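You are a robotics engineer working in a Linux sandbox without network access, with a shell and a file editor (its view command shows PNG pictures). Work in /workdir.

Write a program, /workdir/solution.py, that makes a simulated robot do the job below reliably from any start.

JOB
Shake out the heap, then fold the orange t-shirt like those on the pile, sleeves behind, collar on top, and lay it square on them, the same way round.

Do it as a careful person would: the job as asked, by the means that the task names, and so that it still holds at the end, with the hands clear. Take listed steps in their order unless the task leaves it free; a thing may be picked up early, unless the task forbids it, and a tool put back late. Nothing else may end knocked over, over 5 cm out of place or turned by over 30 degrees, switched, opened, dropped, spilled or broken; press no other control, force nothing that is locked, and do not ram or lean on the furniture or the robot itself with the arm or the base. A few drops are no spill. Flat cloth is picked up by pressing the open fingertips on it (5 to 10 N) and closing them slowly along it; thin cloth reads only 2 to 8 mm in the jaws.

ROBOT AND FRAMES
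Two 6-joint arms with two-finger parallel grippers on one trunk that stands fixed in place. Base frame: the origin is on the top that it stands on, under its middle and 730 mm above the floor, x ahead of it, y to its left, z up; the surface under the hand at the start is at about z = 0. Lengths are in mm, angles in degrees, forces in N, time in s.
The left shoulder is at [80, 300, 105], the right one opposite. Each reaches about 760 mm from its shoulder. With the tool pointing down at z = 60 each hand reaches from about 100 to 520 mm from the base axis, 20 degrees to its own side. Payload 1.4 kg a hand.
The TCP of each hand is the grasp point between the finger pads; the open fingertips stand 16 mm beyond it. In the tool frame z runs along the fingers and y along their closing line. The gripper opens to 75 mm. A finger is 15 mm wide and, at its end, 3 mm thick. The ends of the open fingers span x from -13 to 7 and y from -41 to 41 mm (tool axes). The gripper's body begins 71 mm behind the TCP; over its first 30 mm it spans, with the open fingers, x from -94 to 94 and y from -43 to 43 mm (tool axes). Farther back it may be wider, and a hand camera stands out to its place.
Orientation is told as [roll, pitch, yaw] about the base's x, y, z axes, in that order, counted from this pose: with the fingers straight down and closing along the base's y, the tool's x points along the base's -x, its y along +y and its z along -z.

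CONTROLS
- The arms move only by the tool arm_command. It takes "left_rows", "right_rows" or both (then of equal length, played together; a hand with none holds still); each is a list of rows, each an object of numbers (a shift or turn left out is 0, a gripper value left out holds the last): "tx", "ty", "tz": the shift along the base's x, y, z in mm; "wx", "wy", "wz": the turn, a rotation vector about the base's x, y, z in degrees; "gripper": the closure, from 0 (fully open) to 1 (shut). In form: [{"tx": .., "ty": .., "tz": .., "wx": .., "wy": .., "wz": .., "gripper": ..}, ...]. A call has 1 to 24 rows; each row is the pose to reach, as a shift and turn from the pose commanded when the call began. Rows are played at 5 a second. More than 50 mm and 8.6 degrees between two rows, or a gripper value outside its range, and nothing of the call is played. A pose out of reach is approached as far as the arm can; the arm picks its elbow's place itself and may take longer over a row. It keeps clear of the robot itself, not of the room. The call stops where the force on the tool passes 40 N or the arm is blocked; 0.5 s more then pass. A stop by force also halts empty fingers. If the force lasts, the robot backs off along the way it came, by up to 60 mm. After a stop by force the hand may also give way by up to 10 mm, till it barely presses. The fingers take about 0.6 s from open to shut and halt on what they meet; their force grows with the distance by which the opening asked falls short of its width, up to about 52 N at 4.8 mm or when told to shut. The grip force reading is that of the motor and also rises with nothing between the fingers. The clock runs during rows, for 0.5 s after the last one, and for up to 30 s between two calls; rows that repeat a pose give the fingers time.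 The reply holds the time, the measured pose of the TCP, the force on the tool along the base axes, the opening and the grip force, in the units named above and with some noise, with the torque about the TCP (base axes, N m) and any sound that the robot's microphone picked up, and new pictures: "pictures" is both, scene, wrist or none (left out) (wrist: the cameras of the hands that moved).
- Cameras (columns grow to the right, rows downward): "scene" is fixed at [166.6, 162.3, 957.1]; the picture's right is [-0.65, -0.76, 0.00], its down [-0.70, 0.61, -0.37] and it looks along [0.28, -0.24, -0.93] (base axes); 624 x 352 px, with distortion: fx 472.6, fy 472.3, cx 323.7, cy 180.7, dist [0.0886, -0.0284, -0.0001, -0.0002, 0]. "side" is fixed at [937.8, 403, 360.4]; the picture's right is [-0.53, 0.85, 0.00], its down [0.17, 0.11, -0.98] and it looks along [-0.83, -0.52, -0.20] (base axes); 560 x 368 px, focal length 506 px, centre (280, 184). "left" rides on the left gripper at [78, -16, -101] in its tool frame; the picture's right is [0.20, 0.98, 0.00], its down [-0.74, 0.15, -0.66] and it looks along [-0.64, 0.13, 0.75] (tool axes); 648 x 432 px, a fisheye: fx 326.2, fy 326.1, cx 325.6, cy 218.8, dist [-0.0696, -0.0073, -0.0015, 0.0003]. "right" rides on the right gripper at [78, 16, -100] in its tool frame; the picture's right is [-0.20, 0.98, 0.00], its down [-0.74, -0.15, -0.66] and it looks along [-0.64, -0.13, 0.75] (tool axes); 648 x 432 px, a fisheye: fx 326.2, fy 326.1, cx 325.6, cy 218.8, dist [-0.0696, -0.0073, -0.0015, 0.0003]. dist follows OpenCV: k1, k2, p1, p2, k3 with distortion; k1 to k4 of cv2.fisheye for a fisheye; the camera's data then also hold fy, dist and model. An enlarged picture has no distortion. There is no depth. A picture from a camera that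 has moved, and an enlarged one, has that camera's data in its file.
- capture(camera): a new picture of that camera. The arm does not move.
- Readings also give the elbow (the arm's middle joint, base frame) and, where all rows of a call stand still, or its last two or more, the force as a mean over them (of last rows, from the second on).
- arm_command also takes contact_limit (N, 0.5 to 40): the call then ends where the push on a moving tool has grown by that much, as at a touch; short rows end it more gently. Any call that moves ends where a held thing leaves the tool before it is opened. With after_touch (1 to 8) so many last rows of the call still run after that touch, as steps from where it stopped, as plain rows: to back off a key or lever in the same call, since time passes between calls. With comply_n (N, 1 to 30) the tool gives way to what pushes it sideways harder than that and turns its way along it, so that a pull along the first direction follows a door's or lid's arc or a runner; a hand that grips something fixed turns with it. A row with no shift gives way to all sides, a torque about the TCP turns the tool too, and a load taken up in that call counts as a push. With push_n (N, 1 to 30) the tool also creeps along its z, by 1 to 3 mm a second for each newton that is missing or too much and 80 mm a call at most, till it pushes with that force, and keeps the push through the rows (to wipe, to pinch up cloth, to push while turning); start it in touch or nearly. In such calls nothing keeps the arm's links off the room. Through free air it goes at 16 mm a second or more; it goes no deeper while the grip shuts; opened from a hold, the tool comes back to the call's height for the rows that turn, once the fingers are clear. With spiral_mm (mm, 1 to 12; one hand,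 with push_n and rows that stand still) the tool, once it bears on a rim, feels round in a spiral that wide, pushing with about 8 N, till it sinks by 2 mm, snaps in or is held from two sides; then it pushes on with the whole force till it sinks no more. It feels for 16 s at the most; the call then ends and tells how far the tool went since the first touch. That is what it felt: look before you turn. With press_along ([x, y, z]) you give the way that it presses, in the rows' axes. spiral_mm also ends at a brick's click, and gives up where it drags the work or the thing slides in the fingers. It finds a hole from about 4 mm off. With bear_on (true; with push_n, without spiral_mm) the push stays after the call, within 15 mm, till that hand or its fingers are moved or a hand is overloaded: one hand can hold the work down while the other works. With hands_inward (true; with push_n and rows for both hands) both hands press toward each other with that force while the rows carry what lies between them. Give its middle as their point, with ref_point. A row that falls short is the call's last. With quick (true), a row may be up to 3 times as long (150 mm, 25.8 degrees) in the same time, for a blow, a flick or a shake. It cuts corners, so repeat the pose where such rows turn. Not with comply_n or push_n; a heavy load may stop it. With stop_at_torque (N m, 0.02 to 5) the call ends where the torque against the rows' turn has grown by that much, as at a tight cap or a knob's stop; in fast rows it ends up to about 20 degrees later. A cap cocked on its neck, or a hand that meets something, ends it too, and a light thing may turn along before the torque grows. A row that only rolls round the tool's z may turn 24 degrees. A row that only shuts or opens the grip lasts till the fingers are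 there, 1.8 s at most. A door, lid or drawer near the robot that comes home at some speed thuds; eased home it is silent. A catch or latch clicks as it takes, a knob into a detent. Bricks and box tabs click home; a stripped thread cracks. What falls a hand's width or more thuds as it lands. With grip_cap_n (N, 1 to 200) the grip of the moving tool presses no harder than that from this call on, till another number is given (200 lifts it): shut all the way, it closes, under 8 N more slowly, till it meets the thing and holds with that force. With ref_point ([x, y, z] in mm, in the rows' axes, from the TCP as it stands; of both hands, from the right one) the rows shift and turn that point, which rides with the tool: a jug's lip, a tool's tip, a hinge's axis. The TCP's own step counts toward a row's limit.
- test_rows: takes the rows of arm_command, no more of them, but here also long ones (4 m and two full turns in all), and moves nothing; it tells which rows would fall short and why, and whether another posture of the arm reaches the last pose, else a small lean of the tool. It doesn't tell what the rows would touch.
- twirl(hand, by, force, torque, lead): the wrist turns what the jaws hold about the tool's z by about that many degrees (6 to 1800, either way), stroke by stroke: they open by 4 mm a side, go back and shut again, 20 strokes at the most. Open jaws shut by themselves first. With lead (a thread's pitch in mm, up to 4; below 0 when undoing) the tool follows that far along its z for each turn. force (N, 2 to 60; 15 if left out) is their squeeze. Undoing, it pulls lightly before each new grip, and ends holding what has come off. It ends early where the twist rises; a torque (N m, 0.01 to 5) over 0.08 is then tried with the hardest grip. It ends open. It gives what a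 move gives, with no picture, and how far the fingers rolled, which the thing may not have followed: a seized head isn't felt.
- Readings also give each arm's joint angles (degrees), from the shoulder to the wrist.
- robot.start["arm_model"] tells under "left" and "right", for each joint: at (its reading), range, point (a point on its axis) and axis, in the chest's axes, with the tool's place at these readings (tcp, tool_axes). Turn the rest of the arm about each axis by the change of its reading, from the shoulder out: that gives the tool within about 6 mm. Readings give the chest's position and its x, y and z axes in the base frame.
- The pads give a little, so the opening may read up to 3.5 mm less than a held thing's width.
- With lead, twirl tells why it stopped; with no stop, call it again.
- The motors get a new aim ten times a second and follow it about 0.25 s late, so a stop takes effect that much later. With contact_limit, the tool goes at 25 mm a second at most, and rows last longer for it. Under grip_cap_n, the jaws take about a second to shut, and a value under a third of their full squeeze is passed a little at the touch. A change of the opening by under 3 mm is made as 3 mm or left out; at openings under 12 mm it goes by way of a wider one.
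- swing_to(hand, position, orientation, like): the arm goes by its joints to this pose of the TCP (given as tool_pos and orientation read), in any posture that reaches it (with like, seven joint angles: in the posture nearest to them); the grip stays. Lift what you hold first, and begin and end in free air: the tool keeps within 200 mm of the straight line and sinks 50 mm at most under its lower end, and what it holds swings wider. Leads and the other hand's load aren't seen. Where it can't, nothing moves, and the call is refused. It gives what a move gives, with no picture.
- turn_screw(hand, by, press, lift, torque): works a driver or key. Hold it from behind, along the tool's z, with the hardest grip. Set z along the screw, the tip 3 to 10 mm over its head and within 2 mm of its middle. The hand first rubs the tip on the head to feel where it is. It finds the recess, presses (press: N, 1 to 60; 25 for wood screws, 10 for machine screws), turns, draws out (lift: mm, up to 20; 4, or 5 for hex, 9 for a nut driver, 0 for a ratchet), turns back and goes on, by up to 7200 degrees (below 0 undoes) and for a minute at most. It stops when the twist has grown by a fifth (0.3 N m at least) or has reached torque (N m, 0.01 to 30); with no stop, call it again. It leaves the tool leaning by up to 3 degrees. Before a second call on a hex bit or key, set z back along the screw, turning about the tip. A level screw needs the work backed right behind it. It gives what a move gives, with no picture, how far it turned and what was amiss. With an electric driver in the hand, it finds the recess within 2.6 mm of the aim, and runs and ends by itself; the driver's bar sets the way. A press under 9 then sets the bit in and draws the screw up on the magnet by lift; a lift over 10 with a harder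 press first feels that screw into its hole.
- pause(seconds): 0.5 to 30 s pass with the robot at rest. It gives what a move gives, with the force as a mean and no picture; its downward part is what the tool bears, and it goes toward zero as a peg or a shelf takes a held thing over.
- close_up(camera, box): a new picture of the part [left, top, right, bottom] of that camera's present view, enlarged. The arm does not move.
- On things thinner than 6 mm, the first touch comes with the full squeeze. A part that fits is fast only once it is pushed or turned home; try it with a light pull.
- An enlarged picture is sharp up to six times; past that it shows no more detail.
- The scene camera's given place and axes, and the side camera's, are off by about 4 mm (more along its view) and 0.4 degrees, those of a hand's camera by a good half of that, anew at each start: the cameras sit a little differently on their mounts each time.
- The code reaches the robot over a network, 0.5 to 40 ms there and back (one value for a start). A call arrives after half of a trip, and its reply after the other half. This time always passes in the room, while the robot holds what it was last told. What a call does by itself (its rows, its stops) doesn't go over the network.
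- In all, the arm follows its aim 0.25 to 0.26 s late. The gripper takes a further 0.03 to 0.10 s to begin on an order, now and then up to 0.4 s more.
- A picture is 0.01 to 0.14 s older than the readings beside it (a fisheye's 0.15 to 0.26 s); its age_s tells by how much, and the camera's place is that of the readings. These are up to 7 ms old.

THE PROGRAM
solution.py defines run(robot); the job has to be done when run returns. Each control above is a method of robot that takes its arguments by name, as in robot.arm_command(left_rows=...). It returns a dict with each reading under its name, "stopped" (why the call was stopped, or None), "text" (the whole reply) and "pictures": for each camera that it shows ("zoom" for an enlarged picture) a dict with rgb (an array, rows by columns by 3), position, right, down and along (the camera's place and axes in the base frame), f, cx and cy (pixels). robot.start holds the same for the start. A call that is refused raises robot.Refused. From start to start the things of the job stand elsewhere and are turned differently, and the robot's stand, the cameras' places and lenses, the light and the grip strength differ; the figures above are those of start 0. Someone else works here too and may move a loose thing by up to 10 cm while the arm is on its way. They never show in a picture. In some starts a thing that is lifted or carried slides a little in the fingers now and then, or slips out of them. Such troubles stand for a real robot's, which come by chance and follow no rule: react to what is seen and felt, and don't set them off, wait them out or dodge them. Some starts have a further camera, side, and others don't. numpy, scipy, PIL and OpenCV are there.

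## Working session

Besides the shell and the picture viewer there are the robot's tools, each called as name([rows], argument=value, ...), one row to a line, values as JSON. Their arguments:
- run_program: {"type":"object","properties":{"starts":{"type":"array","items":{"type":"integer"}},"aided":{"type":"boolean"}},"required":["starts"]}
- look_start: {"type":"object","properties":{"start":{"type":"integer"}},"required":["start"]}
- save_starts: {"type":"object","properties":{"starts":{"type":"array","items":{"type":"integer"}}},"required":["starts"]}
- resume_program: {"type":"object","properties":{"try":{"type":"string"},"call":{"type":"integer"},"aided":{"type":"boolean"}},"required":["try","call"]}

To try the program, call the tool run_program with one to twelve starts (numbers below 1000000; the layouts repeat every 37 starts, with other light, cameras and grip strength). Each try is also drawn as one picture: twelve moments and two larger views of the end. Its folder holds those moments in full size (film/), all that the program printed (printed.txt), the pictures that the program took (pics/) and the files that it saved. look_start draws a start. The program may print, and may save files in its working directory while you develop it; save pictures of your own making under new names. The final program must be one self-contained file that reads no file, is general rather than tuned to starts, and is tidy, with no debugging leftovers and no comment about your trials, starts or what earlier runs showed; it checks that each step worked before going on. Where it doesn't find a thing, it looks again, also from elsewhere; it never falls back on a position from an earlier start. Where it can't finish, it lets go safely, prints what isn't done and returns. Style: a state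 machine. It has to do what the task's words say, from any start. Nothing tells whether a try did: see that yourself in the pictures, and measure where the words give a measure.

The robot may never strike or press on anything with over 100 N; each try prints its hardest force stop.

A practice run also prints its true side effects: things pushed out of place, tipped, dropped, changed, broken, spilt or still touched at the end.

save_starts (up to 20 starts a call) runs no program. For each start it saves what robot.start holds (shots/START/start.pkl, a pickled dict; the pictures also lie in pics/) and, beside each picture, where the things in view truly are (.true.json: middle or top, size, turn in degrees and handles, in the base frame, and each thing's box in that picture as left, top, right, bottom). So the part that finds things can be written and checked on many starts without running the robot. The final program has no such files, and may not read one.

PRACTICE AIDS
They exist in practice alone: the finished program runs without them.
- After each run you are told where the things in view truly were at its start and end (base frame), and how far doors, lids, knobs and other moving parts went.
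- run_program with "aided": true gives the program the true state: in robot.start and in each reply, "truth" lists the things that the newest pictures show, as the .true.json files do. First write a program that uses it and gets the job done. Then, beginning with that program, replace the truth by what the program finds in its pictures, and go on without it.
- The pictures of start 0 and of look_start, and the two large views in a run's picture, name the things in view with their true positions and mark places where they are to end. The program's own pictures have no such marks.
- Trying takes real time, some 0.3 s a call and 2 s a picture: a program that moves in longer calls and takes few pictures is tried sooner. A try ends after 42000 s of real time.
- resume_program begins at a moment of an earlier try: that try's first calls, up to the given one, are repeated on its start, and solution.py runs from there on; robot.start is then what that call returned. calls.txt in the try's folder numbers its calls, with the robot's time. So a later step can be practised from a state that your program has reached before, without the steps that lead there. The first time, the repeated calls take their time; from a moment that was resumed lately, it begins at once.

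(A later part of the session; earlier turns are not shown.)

```bash
cd /workdir/dev; sed -n 288,303p src/g_shirt.py; cat src/e_hold.py src/f_spread.py
```

```text
        return lacks.mean() + slope * offset, np.array([np.interp(aside, asides, self.edges[edge]), aside])

    def is_folded(self):
        return self.sight.shows_print() and self.oversize.max() < 50.0 and self.lacks().mean(1).max() < 85.0

    def flaw(self):
        """The worst departure from a neat shirt that lies square on the pile, as a share of what is allowed."""
        lengths = np.abs([*self.overhang, *self.oversize, self.collar_aside, max(self.collar_shortfall, 0.0)]) / 25.0
        return max(*lengths, *self.bulges / [15.0, 15.0, 22.0, 15.0], abs(self.skew) / 9.0, (1.0 - self.fill) / 0.2,
                   self.collar_misfit / 8.0, self.creasing / 0.24)


def inspect_pile(eyes, pile):
    """Look down on each edge of the pile, and take the shirt's outline there from that view."""
    corners, outward = pile.place(CORNERS * FOLDED_HALF), heading(pile.bearing + np.arange(0.0, 360.0, 90.0))
    z = PILE_TOP + 8.0
# ---------------------------------------------------------------- planning how a hand is held

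FINGERTIP = np.array([-3.0, 0.0, 16.0])
HOVER, POISED = 115.0, 36.0
ARMS_APART = 14.0
SHOULDER_LIFT = np.array([0.0, 20.0, 0.0, 0.0, 0.0, 0.0])
# The attitudes to choose from: a twist, a lean that keeps both fingertips level, and a roll that does not.
ATTITUDE_TICKS = np.arange(-180.0, 180.0, 15.0), np.arange(-100.0, 101.0, 10.0), np.arange(-90.0, 91.0, 15.0)
TWIST, LEAN, ROLL = (ticks.ravel() for ticks in np.meshgrid(*ATTITUDE_TICKS, indexing="ij"))
ATTITUDES = turn(2, TWIST) @ Rotation.from_rotvec(np.c_[ROLL, LEAN, 0 * ROLL], degrees=True).as_matrix() @ FINGERS_DOWN
CHANGE_COSTS = [(wrap(ticks[:, None] - ticks) / scale) ** 2 for ticks, scale in zip(ATTITUDE_TICKS, (15.0, 36.0, 36.0))]


@dataclass
class Stroke:
    """What one hand does: it pinches at the first point of a way, and lets go at the last."""
    way: np.ndarray             # places of the fingertips
    across: np.ndarray          # heading of the line in which the fingers should close, for all points or for each
    leeway: float = 90.0        # by how much that heading may be off at the pinch
    slant: np.ndarray = 0.0     # how far the fingers point along that heading instead of down
    bank: np.ndarray = 0.0      # and how far to the left of it
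    strictness: float = 1.0     # how much it matters that the hand turns only as these angles do
    opening: float = 45.0
    wipe: np.ndarray = 0.0      # shift of the opened fingers before they rise
    press: float = 7.0          # in newtons
    thickness: float = 0.0      # the least that the jaws should hold
    pinches: bool = True        # if not, the way begins where the hand is
    lets_go: bool = True
    level: bool = False         # whether the line between the fingertips has to stay level, and end on its heading

    def pinch_alone(self):
        angles = {name: np.ravel(getattr(self, name))[0] for name in ("across", "slant", "bank")}
        return replace(self, way=self.way[:1], wipe=0.0, lets_go=False, **angles)

    def stations(self):
        """The way with two places of approach and three of retreat, and the wanted turn of the hand at each."""
        first, last = self.way[0], self.way[-1] + self.wipe
        approach = [at_height(first, max(HOVER, first[2] + 80.0)), first + POISED * UP] if self.pinches else [first] * 2
        retreat = [last + 30.0 * UP, at_height(last, max(HOVER, last[2] + 60.0))] if self.lets_go else [last] * 2
        across, slant, bank = (np.pad(np.broadcast_to(angles, len(self.way)), (2, 3), "edge")
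                               for angles in (self.across, self.slant, self.bank))
        return np.vstack([approach, self.way, last, retreat]), turn(2, across) @ turn(0, bank) @ turn(1, -slant)


class Route:
    """All postures in which a hand can pass the stations of a stroke, and the cheapest chain of them."""

    def __init__(self, hands, hand, stroke):
        self.stroke, self.arm = stroke, hands.rig.arms[hand]
        tips, turns = stroke.stations()
        axes = turns[:, None] @ ATTITUDES
        self.choices = self.arm.joints(tips[:, None] - axes @ FINGERTIP, axes)
        self.reached = ~np.isnan(self.choices[..., 0])
        self.choice_balls = self.arm.balls(self.choices[self.reached]).astype(np.float32)
        self.stiffness = 60.0 * stroke.strictness / np.clip(norm(np.diff(tips, axis=0)), 15.0, 90.0)
        deviation, tilt = np.abs(wrap(TWIST - 90.0, 180.0)), np.hypot(LEAN, ROLL)
        wishes = np.tile((tilt / 120.0) ** 2 + stroke.level * np.abs(ROLL), (len(tips), 1))
        wishes[-4] += stroke.lets_go * ((tilt / 25.0) ** 2 + (deviation / 50.0) ** 2)
        wishes[-4] += stroke.level * (deviation ** 2 + ROLL ** 2)
        if stroke.pinches:
            uneven = np.abs(axes[2, :, 2, 1]) > abs(turns[2, 2, 0]) + 0.02
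            allowed = ~uneven & (np.abs(ROLL) < 20.0) & (tilt < 55.0) & (deviation <= stroke.leeway)
            wishes[2] = np.where(allowed, (deviation / 30.0) ** 2 + (LEAN / 25.0) ** 2 + (ROLL / 10.0) ** 2, np.inf)
        else:
            wishes[2] = 200.0 * ((axes[2] - self.arm.pose(hands.rig.aim[hand])[1]) ** 2).sum((1, 2))
        leeway = hands.leeway(self.arm, self.choice_balls)
        self.costs = np.where(self.reached, wishes, np.inf)
        self.costs[self.reached] += np.where(leeway > 0.0, np.maximum(18.0 - leeway, 0.0) / 25.0, np.inf)
        self.choose(self.costs)

    def choose(self, costs):
        totals = costs.reshape(-1, *map(len, ATTITUDE_TICKS)).copy()
        for i, stiffness in enumerate(self.stiffness):
            onward = totals[i]
            for changes in CHANGE_COSTS:
                onward = (onward[..., None] + stiffness * changes[:, None, None]).min(0)
            totals[i + 1] += onward
        chain, self.cost = [totals[-1].argmin()], totals[-1].min()
        for total, stiffness in zip(totals[-2::-1], self.stiffness[::-1]):
            changes = sum(np.ix_(*(c[i] for c, i in zip(CHANGE_COSTS, np.unravel_index(chain[0], total.shape)))))
            chain.insert(0, (total + stiffness * changes).argmin())
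        self.postures = self.choices[np.arange(len(chain)), chain]
        self.balls = self.arm.balls(self.postures)

    def avoid(self, other_balls, softness):
        """Choose anew, keeping away from the other arm as it stands at each station."""
        parts = np.split(self.choice_balls, np.cumsum(self.reached.sum(1))[:-1])
        gaps = np.concatenate([arms_gap(part, other) for part, other in zip(parts, other_balls)])
        costs = self.costs.copy()
        costs[self.reached] += (np.maximum(2.0 * ARMS_APART - gaps, 0.0) / softness) ** 2
        self.choose(costs)

    def touching(self, opening):
        """The posture for the pinch in which the lower fingertip just touches, with the jaws this wide open."""
        rise = opening / 2 * abs(self.arm.pose(self.postures[2])[1][2, 1])
        return between(self.postures[[2, 1]], max(rise - 4.0, 0.0) / POISED)

    def is_sound(self):
        """Whether the hand also stays on its way, and clear of the robot, between the stations."""
        postures = dense(self.postures, 2)
        places = self.arm.pose(postures)[0]
        return norm(places - dense(places[::2], 2)).max() < 35.0 and own_gap(self.arm.balls(postures)).min() > 15.0


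def hands_for(point):
    """The hands that can get to a point, the nearer one first. The other would have to pass behind the mast."""
    return sorted(HANDS, key=lambda hand: -NOMINAL[hand].side * point[1])[:2 if point[0] > 60.0 else 1]


def cost_of(plan):
    return sum(route.cost for route in plan.values())


def cheapest(plans):
    return min(filter(None, plans), key=cost_of, default=None)


# ---------------------------------------------------------------- pinching and carrying

class Hands:
    """Plans and makes strokes, with one hand or with both in step. A plan gives the route for each hand."""

    def __init__(self, rig, table):
        self.rig, self.table = rig, table
        self.misses = 0     # setbacks in a row; they make the next try differ

    def leeway(self, arm, balls):
        """How much more room an arm has than it needs from itself, the mast and what is on the table."""
        hand = balls[..., WRIST_AND_PALM, :]
        over = hand[..., 2] - BALL_RADII[WRIST_AND_PALM] - self.table.grid.sample(self.table.heights, hand)
        return np.minimum(over.min(-1) - 5.0, own_gap(balls) - 20.0)

    def plan(self, strokes):
        """A plan for these strokes with which the arms stay apart; None if there is none."""
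        if any(np.isnan(stroke.way).any() for stroke in strokes.values()):
            return None
        if any(len(s.way) > 1 and s.pinches for s in strokes.values()):
            if not self.plan({hand: stroke.pinch_alone() for hand, stroke in strokes.items()}):
                return None
        routes = {hand: Route(self, hand, stroke) for hand, stroke in strokes.items()}
        if np.isinf(cost_of(routes)):
            return None
        return cheapest(self.keep_apart({hand: copy.copy(routes[hand]) for hand in order})
                        for order in itertools.permutations(routes))

    def keep_apart(self, plan):
        """Let the arms give way to each other in turn, ever more firmly; gives the plan if that succeeds."""
        parked = np.tile(PARK, (max(len(route.postures) for route in plan.values()), 1))

        def balls(hand, steps):
            return self.rig.arms[hand].balls(dense(plan[hand].postures if hand in plan else parked, steps))

        needed = ARMS_APART + 5.0 * min(self.misses, 2)
        for softness, hand in itertools.product((40.0, 20.0, 10.0, 4.0), plan):
            if arms_gap(balls("left", 2), balls("right", 2)).min() < needed + 4.0:
                plan[hand].avoid(balls(OTHER[hand], 1), softness)
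        apart = arms_gap(balls("left", 2), balls("right", 2)).min() > needed
        return plan if apart and all(route.is_sound() for route in plan.values()) else None

    def plan_either(self, *strokes):
        """The best plan for one hand to make the first of these strokes that can be made."""
        for stroke in strokes:
            if plan := cheapest(self.plan({hand: stroke}) for hand in hands_for(stroke.way[0])):
                return plan
        return None

    def tip(self, hand):
        p, axes = self.rig.arms[hand].pose(self.rig.aim[hand])
        return p + axes @ FINGERTIP

    def plan_onward(self, ways, across=0.0, **manner):
        """A plan to go on along these ways from where the hands are."""
        return self.plan({hand: Stroke(np.vstack([self.tip(hand), way]), across, pinches=False, **manner)
                          for hand, way in ways.items()})

    def approach(self, plan):
        self.rig.travel({**dict.fromkeys(HANDS, PARK), **{h: r.postures[0] for h, r in plan.items()}},
                        {h: r.stroke.opening for h, r in plan.items()})
        self.rig.stay()
        self.advance(plan, slice(1, 2), STEADY)

    def pinch(self, plan):
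        """Press the open fingertips on the cloth and close them."""
        self.approach(plan)
        self.rig.lead({h: [r.touching(r.stroke.opening)] for h, r in plan.items()}, CREEP)
        for i, share in enumerate((1.0, 1.0, 0.84, 0.68, 0.52, 0.36, 0.2, 0.0)):
            # The press changes from row to row, since a row that only works the jaws would wait for them.
            extra = 3.0 * min(self.misses, 1) + i % 2
            openings = {h: share * r.stroke.opening for h, r in plan.items()}
            aims = {h: [r.arm.pressing(r.touching(openings[h]), r.stroke.press + extra)] for h, r in plan.items()}
            self.rig.lead(aims, CREEP, openings)
        self.rig.flush()
        self.advance(plan, slice(2, 3), STEADY)
        self.rig.flush()
        if self.misses < 2 and any(self.rig.width(hand) < route.stroke.thickness for hand, route in plan.items()):
            self.rig.stay(2, dict.fromkeys(plan, JAWS))
            self.advance(plan, slice(1, None, -1), GENTLE)
            raise Setback("a hand has not caught all layers")
        self.check_hold(plan)

    def brush(self, plan):
        """Follow the way with the fingers open."""
        self.approach(plan)
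        self.advance(plan, slice(2, -3), CREEP)
        self.withdraw(plan)

    def advance(self, plan, part, pace):
        self.rig.lead({hand: route.postures[part] for hand, route in plan.items()}, pace)

    def check_hold(self, plan):
        self.rig.flush()
        if any(self.rig.width(hand) < HELD_WIDTH for hand in plan):
            raise Setback("a hand is empty")

    def let_go(self, plan):
        self.rig.stay(2, {hand: self.rig.width(hand) + 24.0 for hand in plan})
        self.withdraw(plan)

    def withdraw(self, plan):
        self.advance(plan, slice(-3, -1), GENTLE)
        self.advance(plan, slice(-1, None), STEADY)
        if self.cloth_clings():
            raise Setback("the shirt clings to a finger")

    def cloth_clings(self):
        """Shut the jaws, which should be empty, and tell whether they meet cloth."""
        self.rig.stay(1, dict.fromkeys(HANDS, 0.0))
        self.rig.flush()
        return any(self.rig.width(hand) >= HELD_WIDTH for hand in HANDS)

    def carry(self, plan, pace, landing=0):
        """Follow the way and let go; the cloth is given time to hang still before so many last points."""
        self.advance(plan, slice(3, -3 - landing), pace)
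        if landing:
            self.rig.stay(7)
            self.advance(plan, slice(-3 - landing, -3), pace)
        self.check_hold(plan)
        self.let_go(plan)

    def shift_to(self, heights):
        """Queue a move of these hands straight up or down to these heights; tells whether they can go there."""
        ways = {hand: np.linspace(self.tip(hand), at_height(self.tip(hand), z), 6)[1:] for hand, z in heights.items()}
        if plan := self.plan_onward(ways, lets_go=False):
            self.advance(plan, slice(3, -3), GENTLE)
        return bool(plan)

    def set_down(self):
        """From any state: lower what a hand still holds, open, rise and park."""
        places = {hand: self.tip(hand) for hand in HANDS}
        if any(self.rig.opening[hand] == 0 and self.rig.width(hand) >= HELD_WIDTH for hand in HANDS):
            floors = {hand: self.table.grid.sample(self.table.heights, places[hand]) + 25.0 for hand in HANDS}
            with suppress(Setback):
                self.shift_to({hand: min(places[hand][2], floors[hand]) for hand in HANDS})
                self.rig.flush()
        for opening, height in ((40.0, HOVER + 20.0), (JAWS, 250.0), (JAWS, 350.0)):
            self.rig.stay(3, dict.fromkeys(HANDS, opening))
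            if not self.shift_to({hand: max(self.tip(hand)[2], height) for hand in HANDS}):
                self.rig.lead({h: [self.rig.aim[h] - SHOULDER_LIFT * (self.tip(h)[2] < HOVER)] for h in HANDS}, GENTLE)
            if not self.cloth_clings():
                break
        self.rig.park()


# ---------------------------------------------------------------- shaking out

SHAKE_HEIGHT, HANG_HEIGHT = 490.0, 425.0


@dataclass
class Lane:
    """A strip of table along which the hanging shirt is drawn toward the robot."""
    end: np.ndarray
    bearing: float
    run: float

    def place(self, hand, span, out, z):
        along = heading(self.bearing)
        return at_height(self.end + np.multiply.outer(out, along) + NOMINAL[hand].side * span / 2 * left_of(along), z)


def footprint(lengths, half_width, weight):
    """Where laid cloth will lie: how far out from the held edge, how far aside, and how much it matters."""
    return [[out, aside, weight] for out in lengths for aside in (-half_width, 0.0, half_width)]


LOOSE_SHAPE = np.array(footprint((0, 120, 250), 150.0, 1.0) + footprint([340], 60.0, 0.3))
FLAT_SHAPE = np.array(footprint((0, 70, 140, 355), 150.0, 1.5) + footprint([392], 60.0, 0.8)
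                      + footprint((230, 300), 232.0, 1.2) + footprint([330], 195.0, 0.8))
EDGE_SHAPE = np.array(footprint([-15], 155.0, 4.0) + footprint((100, 200), 150.0, 0.5))


def rate_edges(table, bearings, shape, step):
    """Places and bearings for a held edge, each with a cost for what the cloth would lie on."""
    ends = Grid([[90.0, -390.0], [330.0, 390.0]], 0.0, step).spots
    ends, bearings = np.repeat(ends, len(bearings), 0), np.tile(bearings, len(ends))
    spots = ends[:, None] + shape[:, :1] * heading(bearings)[:, None] + shape[:, 1:2] * heading(bearings + 90)[:, None]
    lack = np.maximum((45.0 - table.clearance) / 25.0, (20.0 - table.inland) / 25.0).clip(min=0.0)
    return ends, bearings, table.grid.sample(lack, spots) ** 2 @ shape[:, 2]


def find_lanes(table, span, shape):
    """Lanes, best first, for cloth of this shape that is held by this span."""
    ends, bearings, costs = rate_edges(table, np.linspace(-48.0, 48.0, 17), shape, 10.0)
    along, aside, runs = heading(bearings), heading(bearings + 90), np.full(len(ends), 450.0)
    for arm in NOMINAL.values():
        hand = ends + arm.side * span / 2 * aside
        offset = hand - arm.foot[:2]
        cramped = [150 - norm(offset), 135 - norm(hand), 45 - table.grid.sample(table.room, hand)]
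        edge = ends[:, None] + np.linspace(-135, 135, 7)[:, None] * aside[:, None]
        for distance in (norm(edge - arm.foot[:2]).min(1), norm(edge).min(1)):
            cramped += [150 - distance, 0.3 * (180 - distance)]
        costs += (np.maximum(cramped, 0.0) ** 2).sum(0) / 50.0
        reach = np.sqrt(np.maximum(665.0 ** 2 - (offset * aside).sum(1) ** 2, 0))
        runs = np.minimum(runs, reach - (offset * along).sum(1))
        shoulder = norm(ends + 360.0 * along + arm.side * 66.0 * aside - arm.foot[:2])
        costs += (np.maximum(shoulder - 560.0, 0.0) / 70.0) ** 2 + (np.maximum(shoulder - 635.0, 0.0) / 8.0) ** 2
    costs += ((450.0 - runs) / 25.0) ** 2 + (bearings / 60.0) ** 2
    for lane in table.awkward_lanes:
        costs += 5.0 * np.exp(-(norm(ends - lane.end) / 40.0) ** 2 - ((bearings - lane.bearing) / 12.0) ** 2)
    for _ in range(4):
        i = costs.argmin()
        yield Lane(ends[i], bearings[i], runs[i])
        costs[(norm(ends - ends[i]) < 25) & (np.abs(bearings - bearings[i]) < 20)] = np.inf


def lay_down(lane, hand, span):
    share = np.linspace(1.0, 0.0, 9)
    return lane.place(hand, span, lane.run * share, 10.0 + (HANG_HEIGHT - 10.0) * share ** 1.25)


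def facing_of(points):
    """The bearing square to the line between the left hand's point and the right hand's."""
    return wrap(angle(points[0] - points[1]) - 90.0)


def abreast(points, middles, facings, span, toe_in=0.0, **manner):
    """Strokes for both hands, which start at these points and then keep this span about a common way.

    The lines in which the hands close are turned toward each other by toe_in.
    """
    aside = at_height(np.reshape(span, (-1, 1)) / 2 * heading(facings + 90.0), 0.0)
    manner.setdefault("wipe", at_height(-22.0 * heading(facings[-1]), 2.0))
    return {hand: Stroke(np.vstack([point, (middles + side * aside)[1:]]), facings - side * toe_in, **manner)
            for hand, side, point in zip(HANDS, (1, -1), points)}


def plan_spread(hands, points, span, shape):
    """A plan to take the shirt at two points (left hand, right hand), lift it over a lane and lay it along it."""
    share, middle, apart = np.linspace(0.0, 1.0, 7), np.mean(points, 0)[:2], norm(points[0] - points[1])
    for lane in find_lanes(hands.table, span, shape):
        lift = at_height(between([middle, lane.place("left", 0.0, 0.6 * lane.run, 0.0)[:2]], share),
                         between([points[:, 2].max() + 70.0, SHAKE_HEIGHT], share ** 0.7))
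        middles = np.vstack([at_height(middle, 0.0), lift, lay_down(lane, "left", 0.0)])
        facings = np.pad(between([facing_of(points), lane.bearing], share), (1, 9), "edge")
        spans = np.r_[apart, apart - 16.0 * share, [span] * 9]
        plan = hands.plan(abreast(points, middles, facings, spans))
        if plan:
            return plan, lane
    return None


def plan_swap(hands, points):
    """A plan to lay the held edge down with one end behind the other, so that the hands can change places."""
    ends, bearings, costs = rate_edges(hands.table, [-90.0, -80.0, -70.0, 70.0, 80.0, 90.0], EDGE_SHAPE, 15.0)
    span, middle = min(norm(points[0] - points[1]), 260.0), np.mean(points, 0)[:2]
    for i in np.argsort(costs + (norm(ends - [310.0, 0.0]) / 40.0) ** 2)[:60:3]:
        along = heading(bearings[i])
        keys = [[*middle, 70.0, facing_of(points)], [*ends[i] + 110.0 * along + [60.0, 0.0], 450.0, bearings[i] / 2],
                [*ends[i] + 170.0 * along, 220.0, bearings[i]], [*ends[i], 10.0, bearings[i]]]
        way = np.vstack([[*middle, 0.0, facing_of(points)], dense(keys, 5)])
        eased = np.interp(np.arange(len(way)), [0, 2], [1.0, 0.0])
        plan = hands.plan(abreast(points, way[:, :3], way[:, 3], span + eased * (norm(points[0] - points[1]) - span)))
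        if plan and plan_spread(hands, at_height([plan[h].stroke.way[-1] for h in HANDS[::-1]], 0.0), span, FLAT_SHAPE):
            return plan, Lane(ends[i], bearings[i], 250.0)
    return None


def spread(hands, plan, lane, span, sweep=False):
    """Lift the pinched shirt, draw it taut or to this span, shake it and lay it down."""
    def aloft(width, moves, pace):
        ways = {hand: [lane.place(hand, width, 0.6 * lane.run + out, SHAKE_HEIGHT + up) for out, up in moves] for hand in HANDS}
        onward = hands.plan_onward(ways, lane.bearing, lets_go=False)
        for i in range(len(moves) if onward else 0):
            hands.advance(onward, slice(3 + i, 4 + i), pace)
        return onward

    hands.advance(plan, slice(3, 4), STEADY)
    hands.advance(plan, slice(4, 10), 70.0)
    while True:
        hands.check_hold(plan)
        width = norm(hands.tip("left") - hands.tip("right"))
        pull = (hands.rig.lag("left") - hands.rig.lag("right"))[:2] @ heading(lane.bearing + 90.0)
        if pull > 24.0 or width > span - 1.0 or not aloft(min(width + 36.0, span), [(0, 0)], STEADY):
            break
    width -= 1.5 * max(pull - 16.0, 0.0)
    aloft(width, [(-50, -80), (40, 0), (-50, -80), (40, 0)], FLICK)
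    if sweep:
        aloft(width, [(-120, -30), (-120, -110), (-60, -200), (30, -290), (130, -330), (130, -200), (110, -30)], 70.0)
    for shift, narrowing in itertools.product((0.0, 30.0, 60.0), (0.0, 30.0)):
        moved = replace(lane, end=lane.end + shift * heading(lane.bearing), run=lane.run - 1.5 * shift)
        ways = {hand: lay_down(moved, hand, width - narrowing) for hand in HANDS}
        if onward := hands.plan_onward(ways, lane.bearing, wipe=plan["left"].stroke.wipe):
            plan = onward
            break
    hands.advance(plan, slice(-12, -11), 70.0)
    hands.advance(plan, slice(-11, -3), STEADY)
    hands.check_hold(plan)
    hands.let_go(plan)


def swings(hand, start, end):
    """Ways between two points round a hand's own foot: a wide one, and one that passes inside the mast."""
    foot = NOMINAL[hand].foot[:2]
    ends = np.array([start[:2], end[:2]]) - foot
    for radius in (norm(ends).mean(), 175.0):
        radii = between([norm(ends[0]), radius, radius, norm(ends[1])], np.linspace(0, 3, 9))
        places = foot + radii[:, None] * heading(np.linspace(*angle(ends), 9))
        yield at_height(places, np.linspace(start[2], end[2], 9))[1:-1]


def plan_fetch(hands, hand, point, lane):
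    """A plan to lift the shirt by one point and draw it across the lane, where both hands reach it."""
    foot, middle = NOMINAL[hand].foot[:2], min(0.45 * lane.run, 170.0)
    aloft = foot + unit(point[:2] - foot) * np.clip(norm(point[:2] - foot), 210.0, 450.0)
    raised = np.linspace(point, at_height(aloft, HANG_HEIGHT), 7)
    laid = np.linspace(lane.place(hand, -200.0, middle, SHAKE_HEIGHT), lane.place(hand, 300.0, middle, 25.0), 7)
    for swing in swings(hand, raised[-1], laid[0]):
        way = np.vstack([raised, swing, laid])
        over_table = hands.table.grid.sample(hands.table.inland, way).min() > 20.0
        if plan := over_table and hands.plan({hand: Stroke(way, NOMINAL[hand].bearing(way) + 90.0)}):
            return plan
    return None
```

```bash
cd /workdir/dev; cat t47.py; cat x1.py; cat build.py; cat s2.py; cat m2.py
```

```text
exec(open('/workdir/dev/t41.py').read().split("if __name__=='__main__':\n  ims")[0])
ims=[]
def crease(k):
    s=k.sight; m=s.mosaic; u=k.pile.local(s.grid.points)[...,0]; near=-114-k.overhang[2]
    zone=(s.depth>14)&(u>near+62)&(depth_in(s.printed(),2.)<-8); out=[]
    for t,d in zip(m.tints,m.details):
        z=zone&(d>0)&(depth_in(is_orange(t-[.04,0,0]),2.)>8)
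        if z.sum()<.6*zone.sum(): continue
        g=cv2.GaussianBlur(t[...,0].astype('f4'),(0,0),1.); b=cv2.morphologyEx(g,cv2.MORPH_BLACKHAT,disc(7)); out.append(np.percentile(b[z],99))
    return R0(np.array(out)*100)
cnt={}
for run,n,pile,top_z in landings(sys.argv[1:]):
    cnt[run]=cnt.get(run,0)+1
    if run[:3] in('075','080') and cnt[run]>1: continue
    k,D=stacked(run,n,pile); m=k.sight.mosaic; i=m.details[:,k.sight.mask].mean(1).argmax()
    ims.append(label(upright_pic(m.tints[i],m.grid,pile,135),f'{run[:3]}_{run[9:]} {n} z{top_z} f%.2f'%k.flaw(),f'{R0(k.overhang)} b{R0(k.bulges)}'.replace(' ',''),'cr %.2f fill %.2f'%(k.creasing,k.fill)))
sheet(ims,6)
CAP = 5800
@wrapped(Job, 'square_up')
def _(old, self):
    r = old(self)
    if r is not State.SQUARE_UP: snap(SPY[0])
    if r is State.SHAKE_OUT and time.time() - SPY[0].t0 > CAP - 2200: raise Halt('checked')
    return r
"""build.py EXPERIMENT [RUN whose survey is embedded]"""
import sys,glob,pickle,zlib,base64,numpy as np
src=''.join(open(f).read() for f in sorted(glob.glob('/workdir/dev/src/*.py')))
if len(sys.argv)>1: src+=open('/workdir/dev/hook.py').read()+''.join(open(f'/workdir/dev/{e}.py').read() for e in sys.argv[1].split(','))
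if len(sys.argv)>2:
    S=pickle.load(open(f'/workdir/runs/{sys.argv[2]}/survey.pkl','rb')); L=lambda v:np.asarray(v).tolist()
    D=dict(pictures={h:{k:L(v) for k,v in S['start']['pictures'][h].items() if k!='rgb'} for h in('left','right')},truth=S['truth'],pose={k:L(v) for k,v in S['start'].items() if k.endswith(('tool_pos','orientation'))},errors={h:L(e) for h,e in S['errors'].items()},colour={h:L(e) for h,e in S['colour'].items()},
        table={k:np.clip(v,-200,200).astype('i2').tobytes() for k,v in S['table'].items()})
    src+='STATE = %r\n'%base64.b85encode(zlib.compress(pickle.dumps(D,4),9))
open('/workdir/solution.py','w').write(src.rstrip('\n')+'\n')
"""s2.py RUNNO [starts]: short story of each try"""
import sys,glob,re
for d in sorted(glob.glob(f'/workdir/runs/{sys.argv[1]}*'),key=lambda d:int(re.search(r'start(\d+)',d)[1])):
    s=re.search(r'start(\d+)',d)[1]
    if sys.argv[2:] and s not in sys.argv[2:]: continue
    out=f'== {s} ({int(s)%37}) '; n=0; pk=''
    for l in open(d+'/log.txt'):
        l=l.strip()
        if l.startswith('PINCH'): n+=1
        elif m:=re.match(r'STATE (\w+) -> (\w+) call (\d+) t (\d+) real (\d+)',l):
            if m[2] not in('SMOOTH','STACK') and m[1]!='survey': out+=f'{n}p {m[2]}#{m[3]}/{m[5]} '
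            n=0
            if m[1]=='stack': out+=pk+' '
        elif l.startswith('PACKET'): pk=l[7:].replace(', ',',')
        elif l.startswith('OVERH'): out+='\n    '+l[29:].replace(', ',',')+' '
        elif l.startswith(('SETB','HALT','Trace')) or 'Error' in l: out+='{'+l[:60]+'} '
    print(out)
def main(robot):
    if robot.start['time_s'] < 1: return Job(robot).run()
    j = job_of(robot, (432, 170, 18.4)); j.expect_packet(Frame(np.array([432., -216.]), 204.5)); j.brushes = 1
    while j.stack() is State.SMOOTH: pass
    t = j.pile.turned(180.); k = inspect_pile(j.eyes, j.pile)
    drop(robot, j, plan_drop(j.hands, 'left', Frame(k.sight.points.mean(0), t.bearing + k.skew).ahead(12.), t.ahead(9.), 290., 53., twist=0.)); k = inspect_pile(j.eyes, j.pile)
    j.hands.brush(plan_brush(j.hands, t.ahead(-114 - k.overhang[0]), 68.)); check(robot, j)
CAP = 1500
```

```bash
cd /workdir/dev; python3 s2.py 095; time python3 t47.py 095
```

```text
== 222 (0) 7p FOLD_SIDES#201/2517 4p FOLD_IN_HALF#248/2857 {SETBACK stack a hand has not caught all layers} [439,-247] 195.7 [217,203] short -3 fill 0.92 1p SQUARE_UP#326/3628 [437,-309] 160.9 [217,205] short -1 fill 0.93 
    [-4,10,-7,18] b [1,2,8,8] skew 1 fill 0.88 collar 13 3.5 sh 4 cr 0.11 flaw 1.13 True 88.0 0p SHAKE_OUT#335/3638 {HALT checked} 
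== 226 (4) 1p SURVEY#104/818 3p SURVEY#243/1941 3p FOLD_SIDES#373/2742 4p FOLD_IN_HALF#418/3115 0p SHAKE_OUT#440/3480 [288,200] 141.7 [240,216] short 6 fill 0.72 4p FOLD_SIDES#506/4451 4p FOLD_IN_HALF#553/5029 1p SQUARE_UP#586/5494 [296,168] 129.0 [232,209] short 10 fill 0.89 
    [4,33,-14,10] b [11,5,15,13] skew -4 fill 0.74 collar 24 6.1 sh 37 cr 0.10 flaw 1.73 True 99.0 
    [-14,5,9,26] b [1,2,7,2] skew -2 fill 0.88 collar 9 2.0 sh 17 cr 0.11 flaw 1.25 True 96.0 
    [8,12,-2,12] b [2,1,8,1] skew 1 fill 0.89 collar 6 2.3 sh 13 cr 0.11 flaw 0.98 True 91.0 2p SHAKE_OUT#625/5762 {HALT checked} 
== 228 (6) 5p FOLD_SIDES#166/1795 4p FOLD_IN_HALF#215/2186 1p SQUARE_UP#251/2877 [410,-177] 214.1 [223,194] short 6 fill 0.95 
    [0,43,-8,-24] b [11,7,9,4] skew -0 fill 0.81 collar 5 3.7 sh 19 cr 0.08 flaw 1.72 True 97.0 
    [2,33,-6,19] b [18,4,11,4] skew 2 fill 0.77 collar -9 2.3 sh 30 cr 0.13 flaw 2.08 False 99.0 1p SHAKE_OUT#271/3065 {HALT time} 
== 229 (7) {SETBACK spread_by_tips the shirt clings to a finger} {SETBACK shake_out the shirt clings to a finger} 10p FOLD_SIDES#256/3136 4p FOLD_IN_HALF#298/3464 1p SQUARE_UP#332/3962 [316,-159] 216.1 [222,188] short 8 fill 0.88 
    [10,8,7,-10] b [1,3,11,3] skew 2 fill 0.87 collar -8 2.7 sh -1 cr 0.19 flaw 0.79 True 96.0 0p DONE#341/3973 
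== 231 (9) 3p FOLD_SIDES#139/1413 4p FOLD_IN_HALF#179/1866 1p SQUARE_UP#212/2489 [365,-67] 171.4 [222,197] short -9 fill 0.94 
    [0,16,0,6] b [0,5,4,7] skew -2 fill 0.87 collar 9 6.3 sh -10 cr 0.19 flaw 0.89 True 94.0 
    [0,10,2,12] b [2,3,2,4] skew -4 fill 0.89 collar -1 5.3 sh -12 cr 0.12 flaw 0.89 True 92.0 1p DONE#236/2663 
== 232 (10) 2p FOLD_SIDES#124/1012 4p FOLD_IN_HALF#169/1438 0p SHAKE_OUT#212/1819 [287,-225] 287.3 [301,239] short 39 fill 0.68 6p FOLD_SIDES#312/3459 4p FOLD_IN_HALF#363/3785 [401,-330] 220.0 [225,198] short -1 fill 0.92 [401,-297] 217.6 [224,195] short 1 fill 0.92 1p SQUARE_UP#432/4779 [359,-298] 217.0 [225,197] short 2 fill 0.91 
    [-8,17,7,20] b [4,22,8,3] skew 7 fill 0.77 collar -12 4.9 sh -2 cr 0.14 flaw 1.49 True 108.0 
    [-10,24,2,12] b [1,14,8,3] skew 5 fill 0.83 collar 2 3.1 sh 4 cr 0.13 flaw 1.43 True 96.0 
    [7,17,0,11] b [1,7,9,4] skew 8 fill 0.80 collar 10 3.6 sh -4 cr 0.15 flaw 1.10 True 94.0 
    [0,15,-4,29] b [2,12,12,6] skew 8 fill 0.77 collar -14 2.1 sh 0 cr 0.14 flaw 1.73 True 103.0 
    [-1,21,3,15] b [3,3,13,5] skew 7 fill 0.81 collar 5 2.0 sh 9 cr 0.13 flaw 1.45 True 104.0 
    [7,29,3,14] b [1,7,15,4] skew 5 fill 0.80 collar 5 2.2 sh -1 cr 0.13 flaw 1.71 True 102.0 
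    [-4,16,-10,43] b [1,10,13,5] skew 8 fill 0.78 collar -17 2.2 sh -2 cr 0.19 flaw 2.39 False 104.0 6p SHAKE_OUT#532/5722 {HALT checked} 
== 239 (17) 2p FOLD_SIDES#126/974 4p FOLD_IN_HALF#174/1392 1p SQUARE_UP#213/2072 [438,-144] 210.9 [225,203] short -5 fill 0.93 
    [-4,20,-3,11] b [10,4,8,1] skew -1 fill 0.84 collar -2 4.1 sh 10 cr 0.12 flaw 1.22 True 95.0 
    [8,17,-8,11] b [6,3,6,2] skew -1 fill 0.86 collar -2 5.6 sh -10 cr 0.13 flaw 1.11 True 92.0 1p SHAKE_OUT#235/2251 4p FOLD_SIDES#309/3429 4p FOLD_IN_HALF#358/3747 [348,-43] 266.7 [232,168] short -5 fill 0.92 1p SQUARE_UP#418/4631 [396,-58] 240.1 [234,168] short -2 fill 0.91 
    [-12,26,4,-27] b [5,5,8,6] skew -3 fill 0.83 collar -7 4.9 sh -8 cr 0.12 flaw 1.10 True 107.0 
    [-10,26,2,0] b [9,6,10,4] skew 3 fill 0.79 collar -26 5.4 sh -0 cr 0.14 flaw 1.05 True 109.0 
    [11,18,-9,4] b [16,3,11,3] skew 0 fill 0.74 collar -36 4.6 sh 5 cr 0.22 flaw 1.45 True 100.0 
    [29,21,-19,11] b [9,9,10,3] skew 2 fill 0.75 collar -36 5.7 sh -8 cr 0.17 flaw 1.45 True 93.0 3p SHAKE_OUT#467/5256 {HALT checked} 
== 244 (22) 4p FOLD_SIDES#153/1613 4p FOLD_IN_HALF#201/2067 0p SHAKE_OUT#225/2423 [287,-294] 204.6 [186,198] short 30 fill 0.90 10p FOLD_SIDES#385/5311 {SETBACK fold_sides a hand is empty} 5p FOLD_IN_HALF#443/5586 {SETBACK stack a hand has not caught all layers} {HALT time} 
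== 247 (25) 4p FOLD_SIDES#149/1748 {SETBACK fold_sides a hand is empty} 5p FOLD_IN_HALF#205/2226 1p SQUARE_UP#238/2903 [375,107] 133.8 [222,176] short 8 fill 0.92 
    [-1,28,-15,-23] b [6,5,4,7] skew 4 fill 0.84 collar 4 4.9 sh 28 cr 0.08 flaw 1.14 True 100.0 
    [-5,-10,-9,17] b [5,9,11,4] skew 3 fill 0.83 collar -6 3.9 sh 15 cr 0.09 flaw 0.87 True 92.0 
    [-12,18,4,-13] b [2,4,7,4] skew -0 fill 0.88 collar 8 2.1 sh 16 cr 0.11 flaw 0.73 True 96.0 2p DONE#272/3422 
== 252 (30) {SETBACK spread_by_hem the shirt clings to a finger} {SETBACK turn_face_down the shirt clings to a finger} {SETBACK shake_out the shirt clings to a finger} 3p FOLD_SIDES#143/1414 4p FOLD_IN_HALF#187/1801 0p SHAKE_OUT#209/2042 [363,65] 136.5 [223,227] short -1 fill 0.86 8p FOLD_SIDES#338/4075 4p FOLD_IN_HALF#384/4343 1p SQUARE_UP#418/5183 [408,96] 142.7 [223,205] short -3 fill 0.90 
    [4,29,-3,5] b [11,4,11,3] skew -2 fill 0.81 collar 9 2.8 sh 7 cr 0.13 flaw 1.36 True 94.0 
    [7,29,-9,19] b [15,6,4,2] skew -1 fill 0.83 collar 4 2.7 sh 12 cr 0.13 flaw 1.94 True 92.0 
    [11,23,-25,21] b [3,3,2,1] skew 0 fill 0.88 collar 14 6.4 sh -9 cr 0.26 flaw 1.75 True 88.0 2p SHAKE_OUT#456/5465 {HALT checked} 
== 254 (32) 4p FOLD_SIDES#160/1747 4p FOLD_IN_HALF#204/2177 [274,88] 199.3 [235,185] short -1 fill 0.93 1p SQUARE_UP#252/3156 [312,68] 165.6 [227,189] short 2 fill 0.93 
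    [-10,48,4,-42] b [2,15,7,4] skew 4 fill 0.81 collar -10 3.7 sh 11 cr 0.09 flaw 1.93 True 99.0 
    [-7,25,1,23] b [5,4,13,2] skew 8 fill 0.78 collar -32 2.8 sh 12 cr 0.23 flaw 1.92 True 122.0 
    [9,25,-7,19] b [2,6,11,3] skew 6 fill 0.81 collar -21 4.4 sh 2 cr 0.31 flaw 1.76 True 94.0 
    [5,17,-11,30] b [1,1,11,6] skew 5 fill 0.81 collar -26 4.5 sh 9 cr 0.30 flaw 1.89 True 97.0 
    [7,23,-6,20] b [2,5,15,3] skew 3 fill 0.82 collar -19 2.3 sh 9 cr 0.15 flaw 1.72 True 99.0 4p SHAKE_OUT#309/3799 {HALT checked} 
== 255 (33) 4p FOLD_SIDES#160/1593 4p FOLD_IN_HALF#207/1997 1p SQUARE_UP#240/2613 [458,-245] 204.3 [230,195] short -5 fill 0.94 
    [-15,-12,7,19] b [1,2,7,3] skew 0 fill 0.91 collar -3 4.0 sh -2 cr 0.11 flaw 0.77 True 96.0 0p DONE#250/2626 
real	0m13.499s
user	0m20.258s
sys	0m0.321s
```

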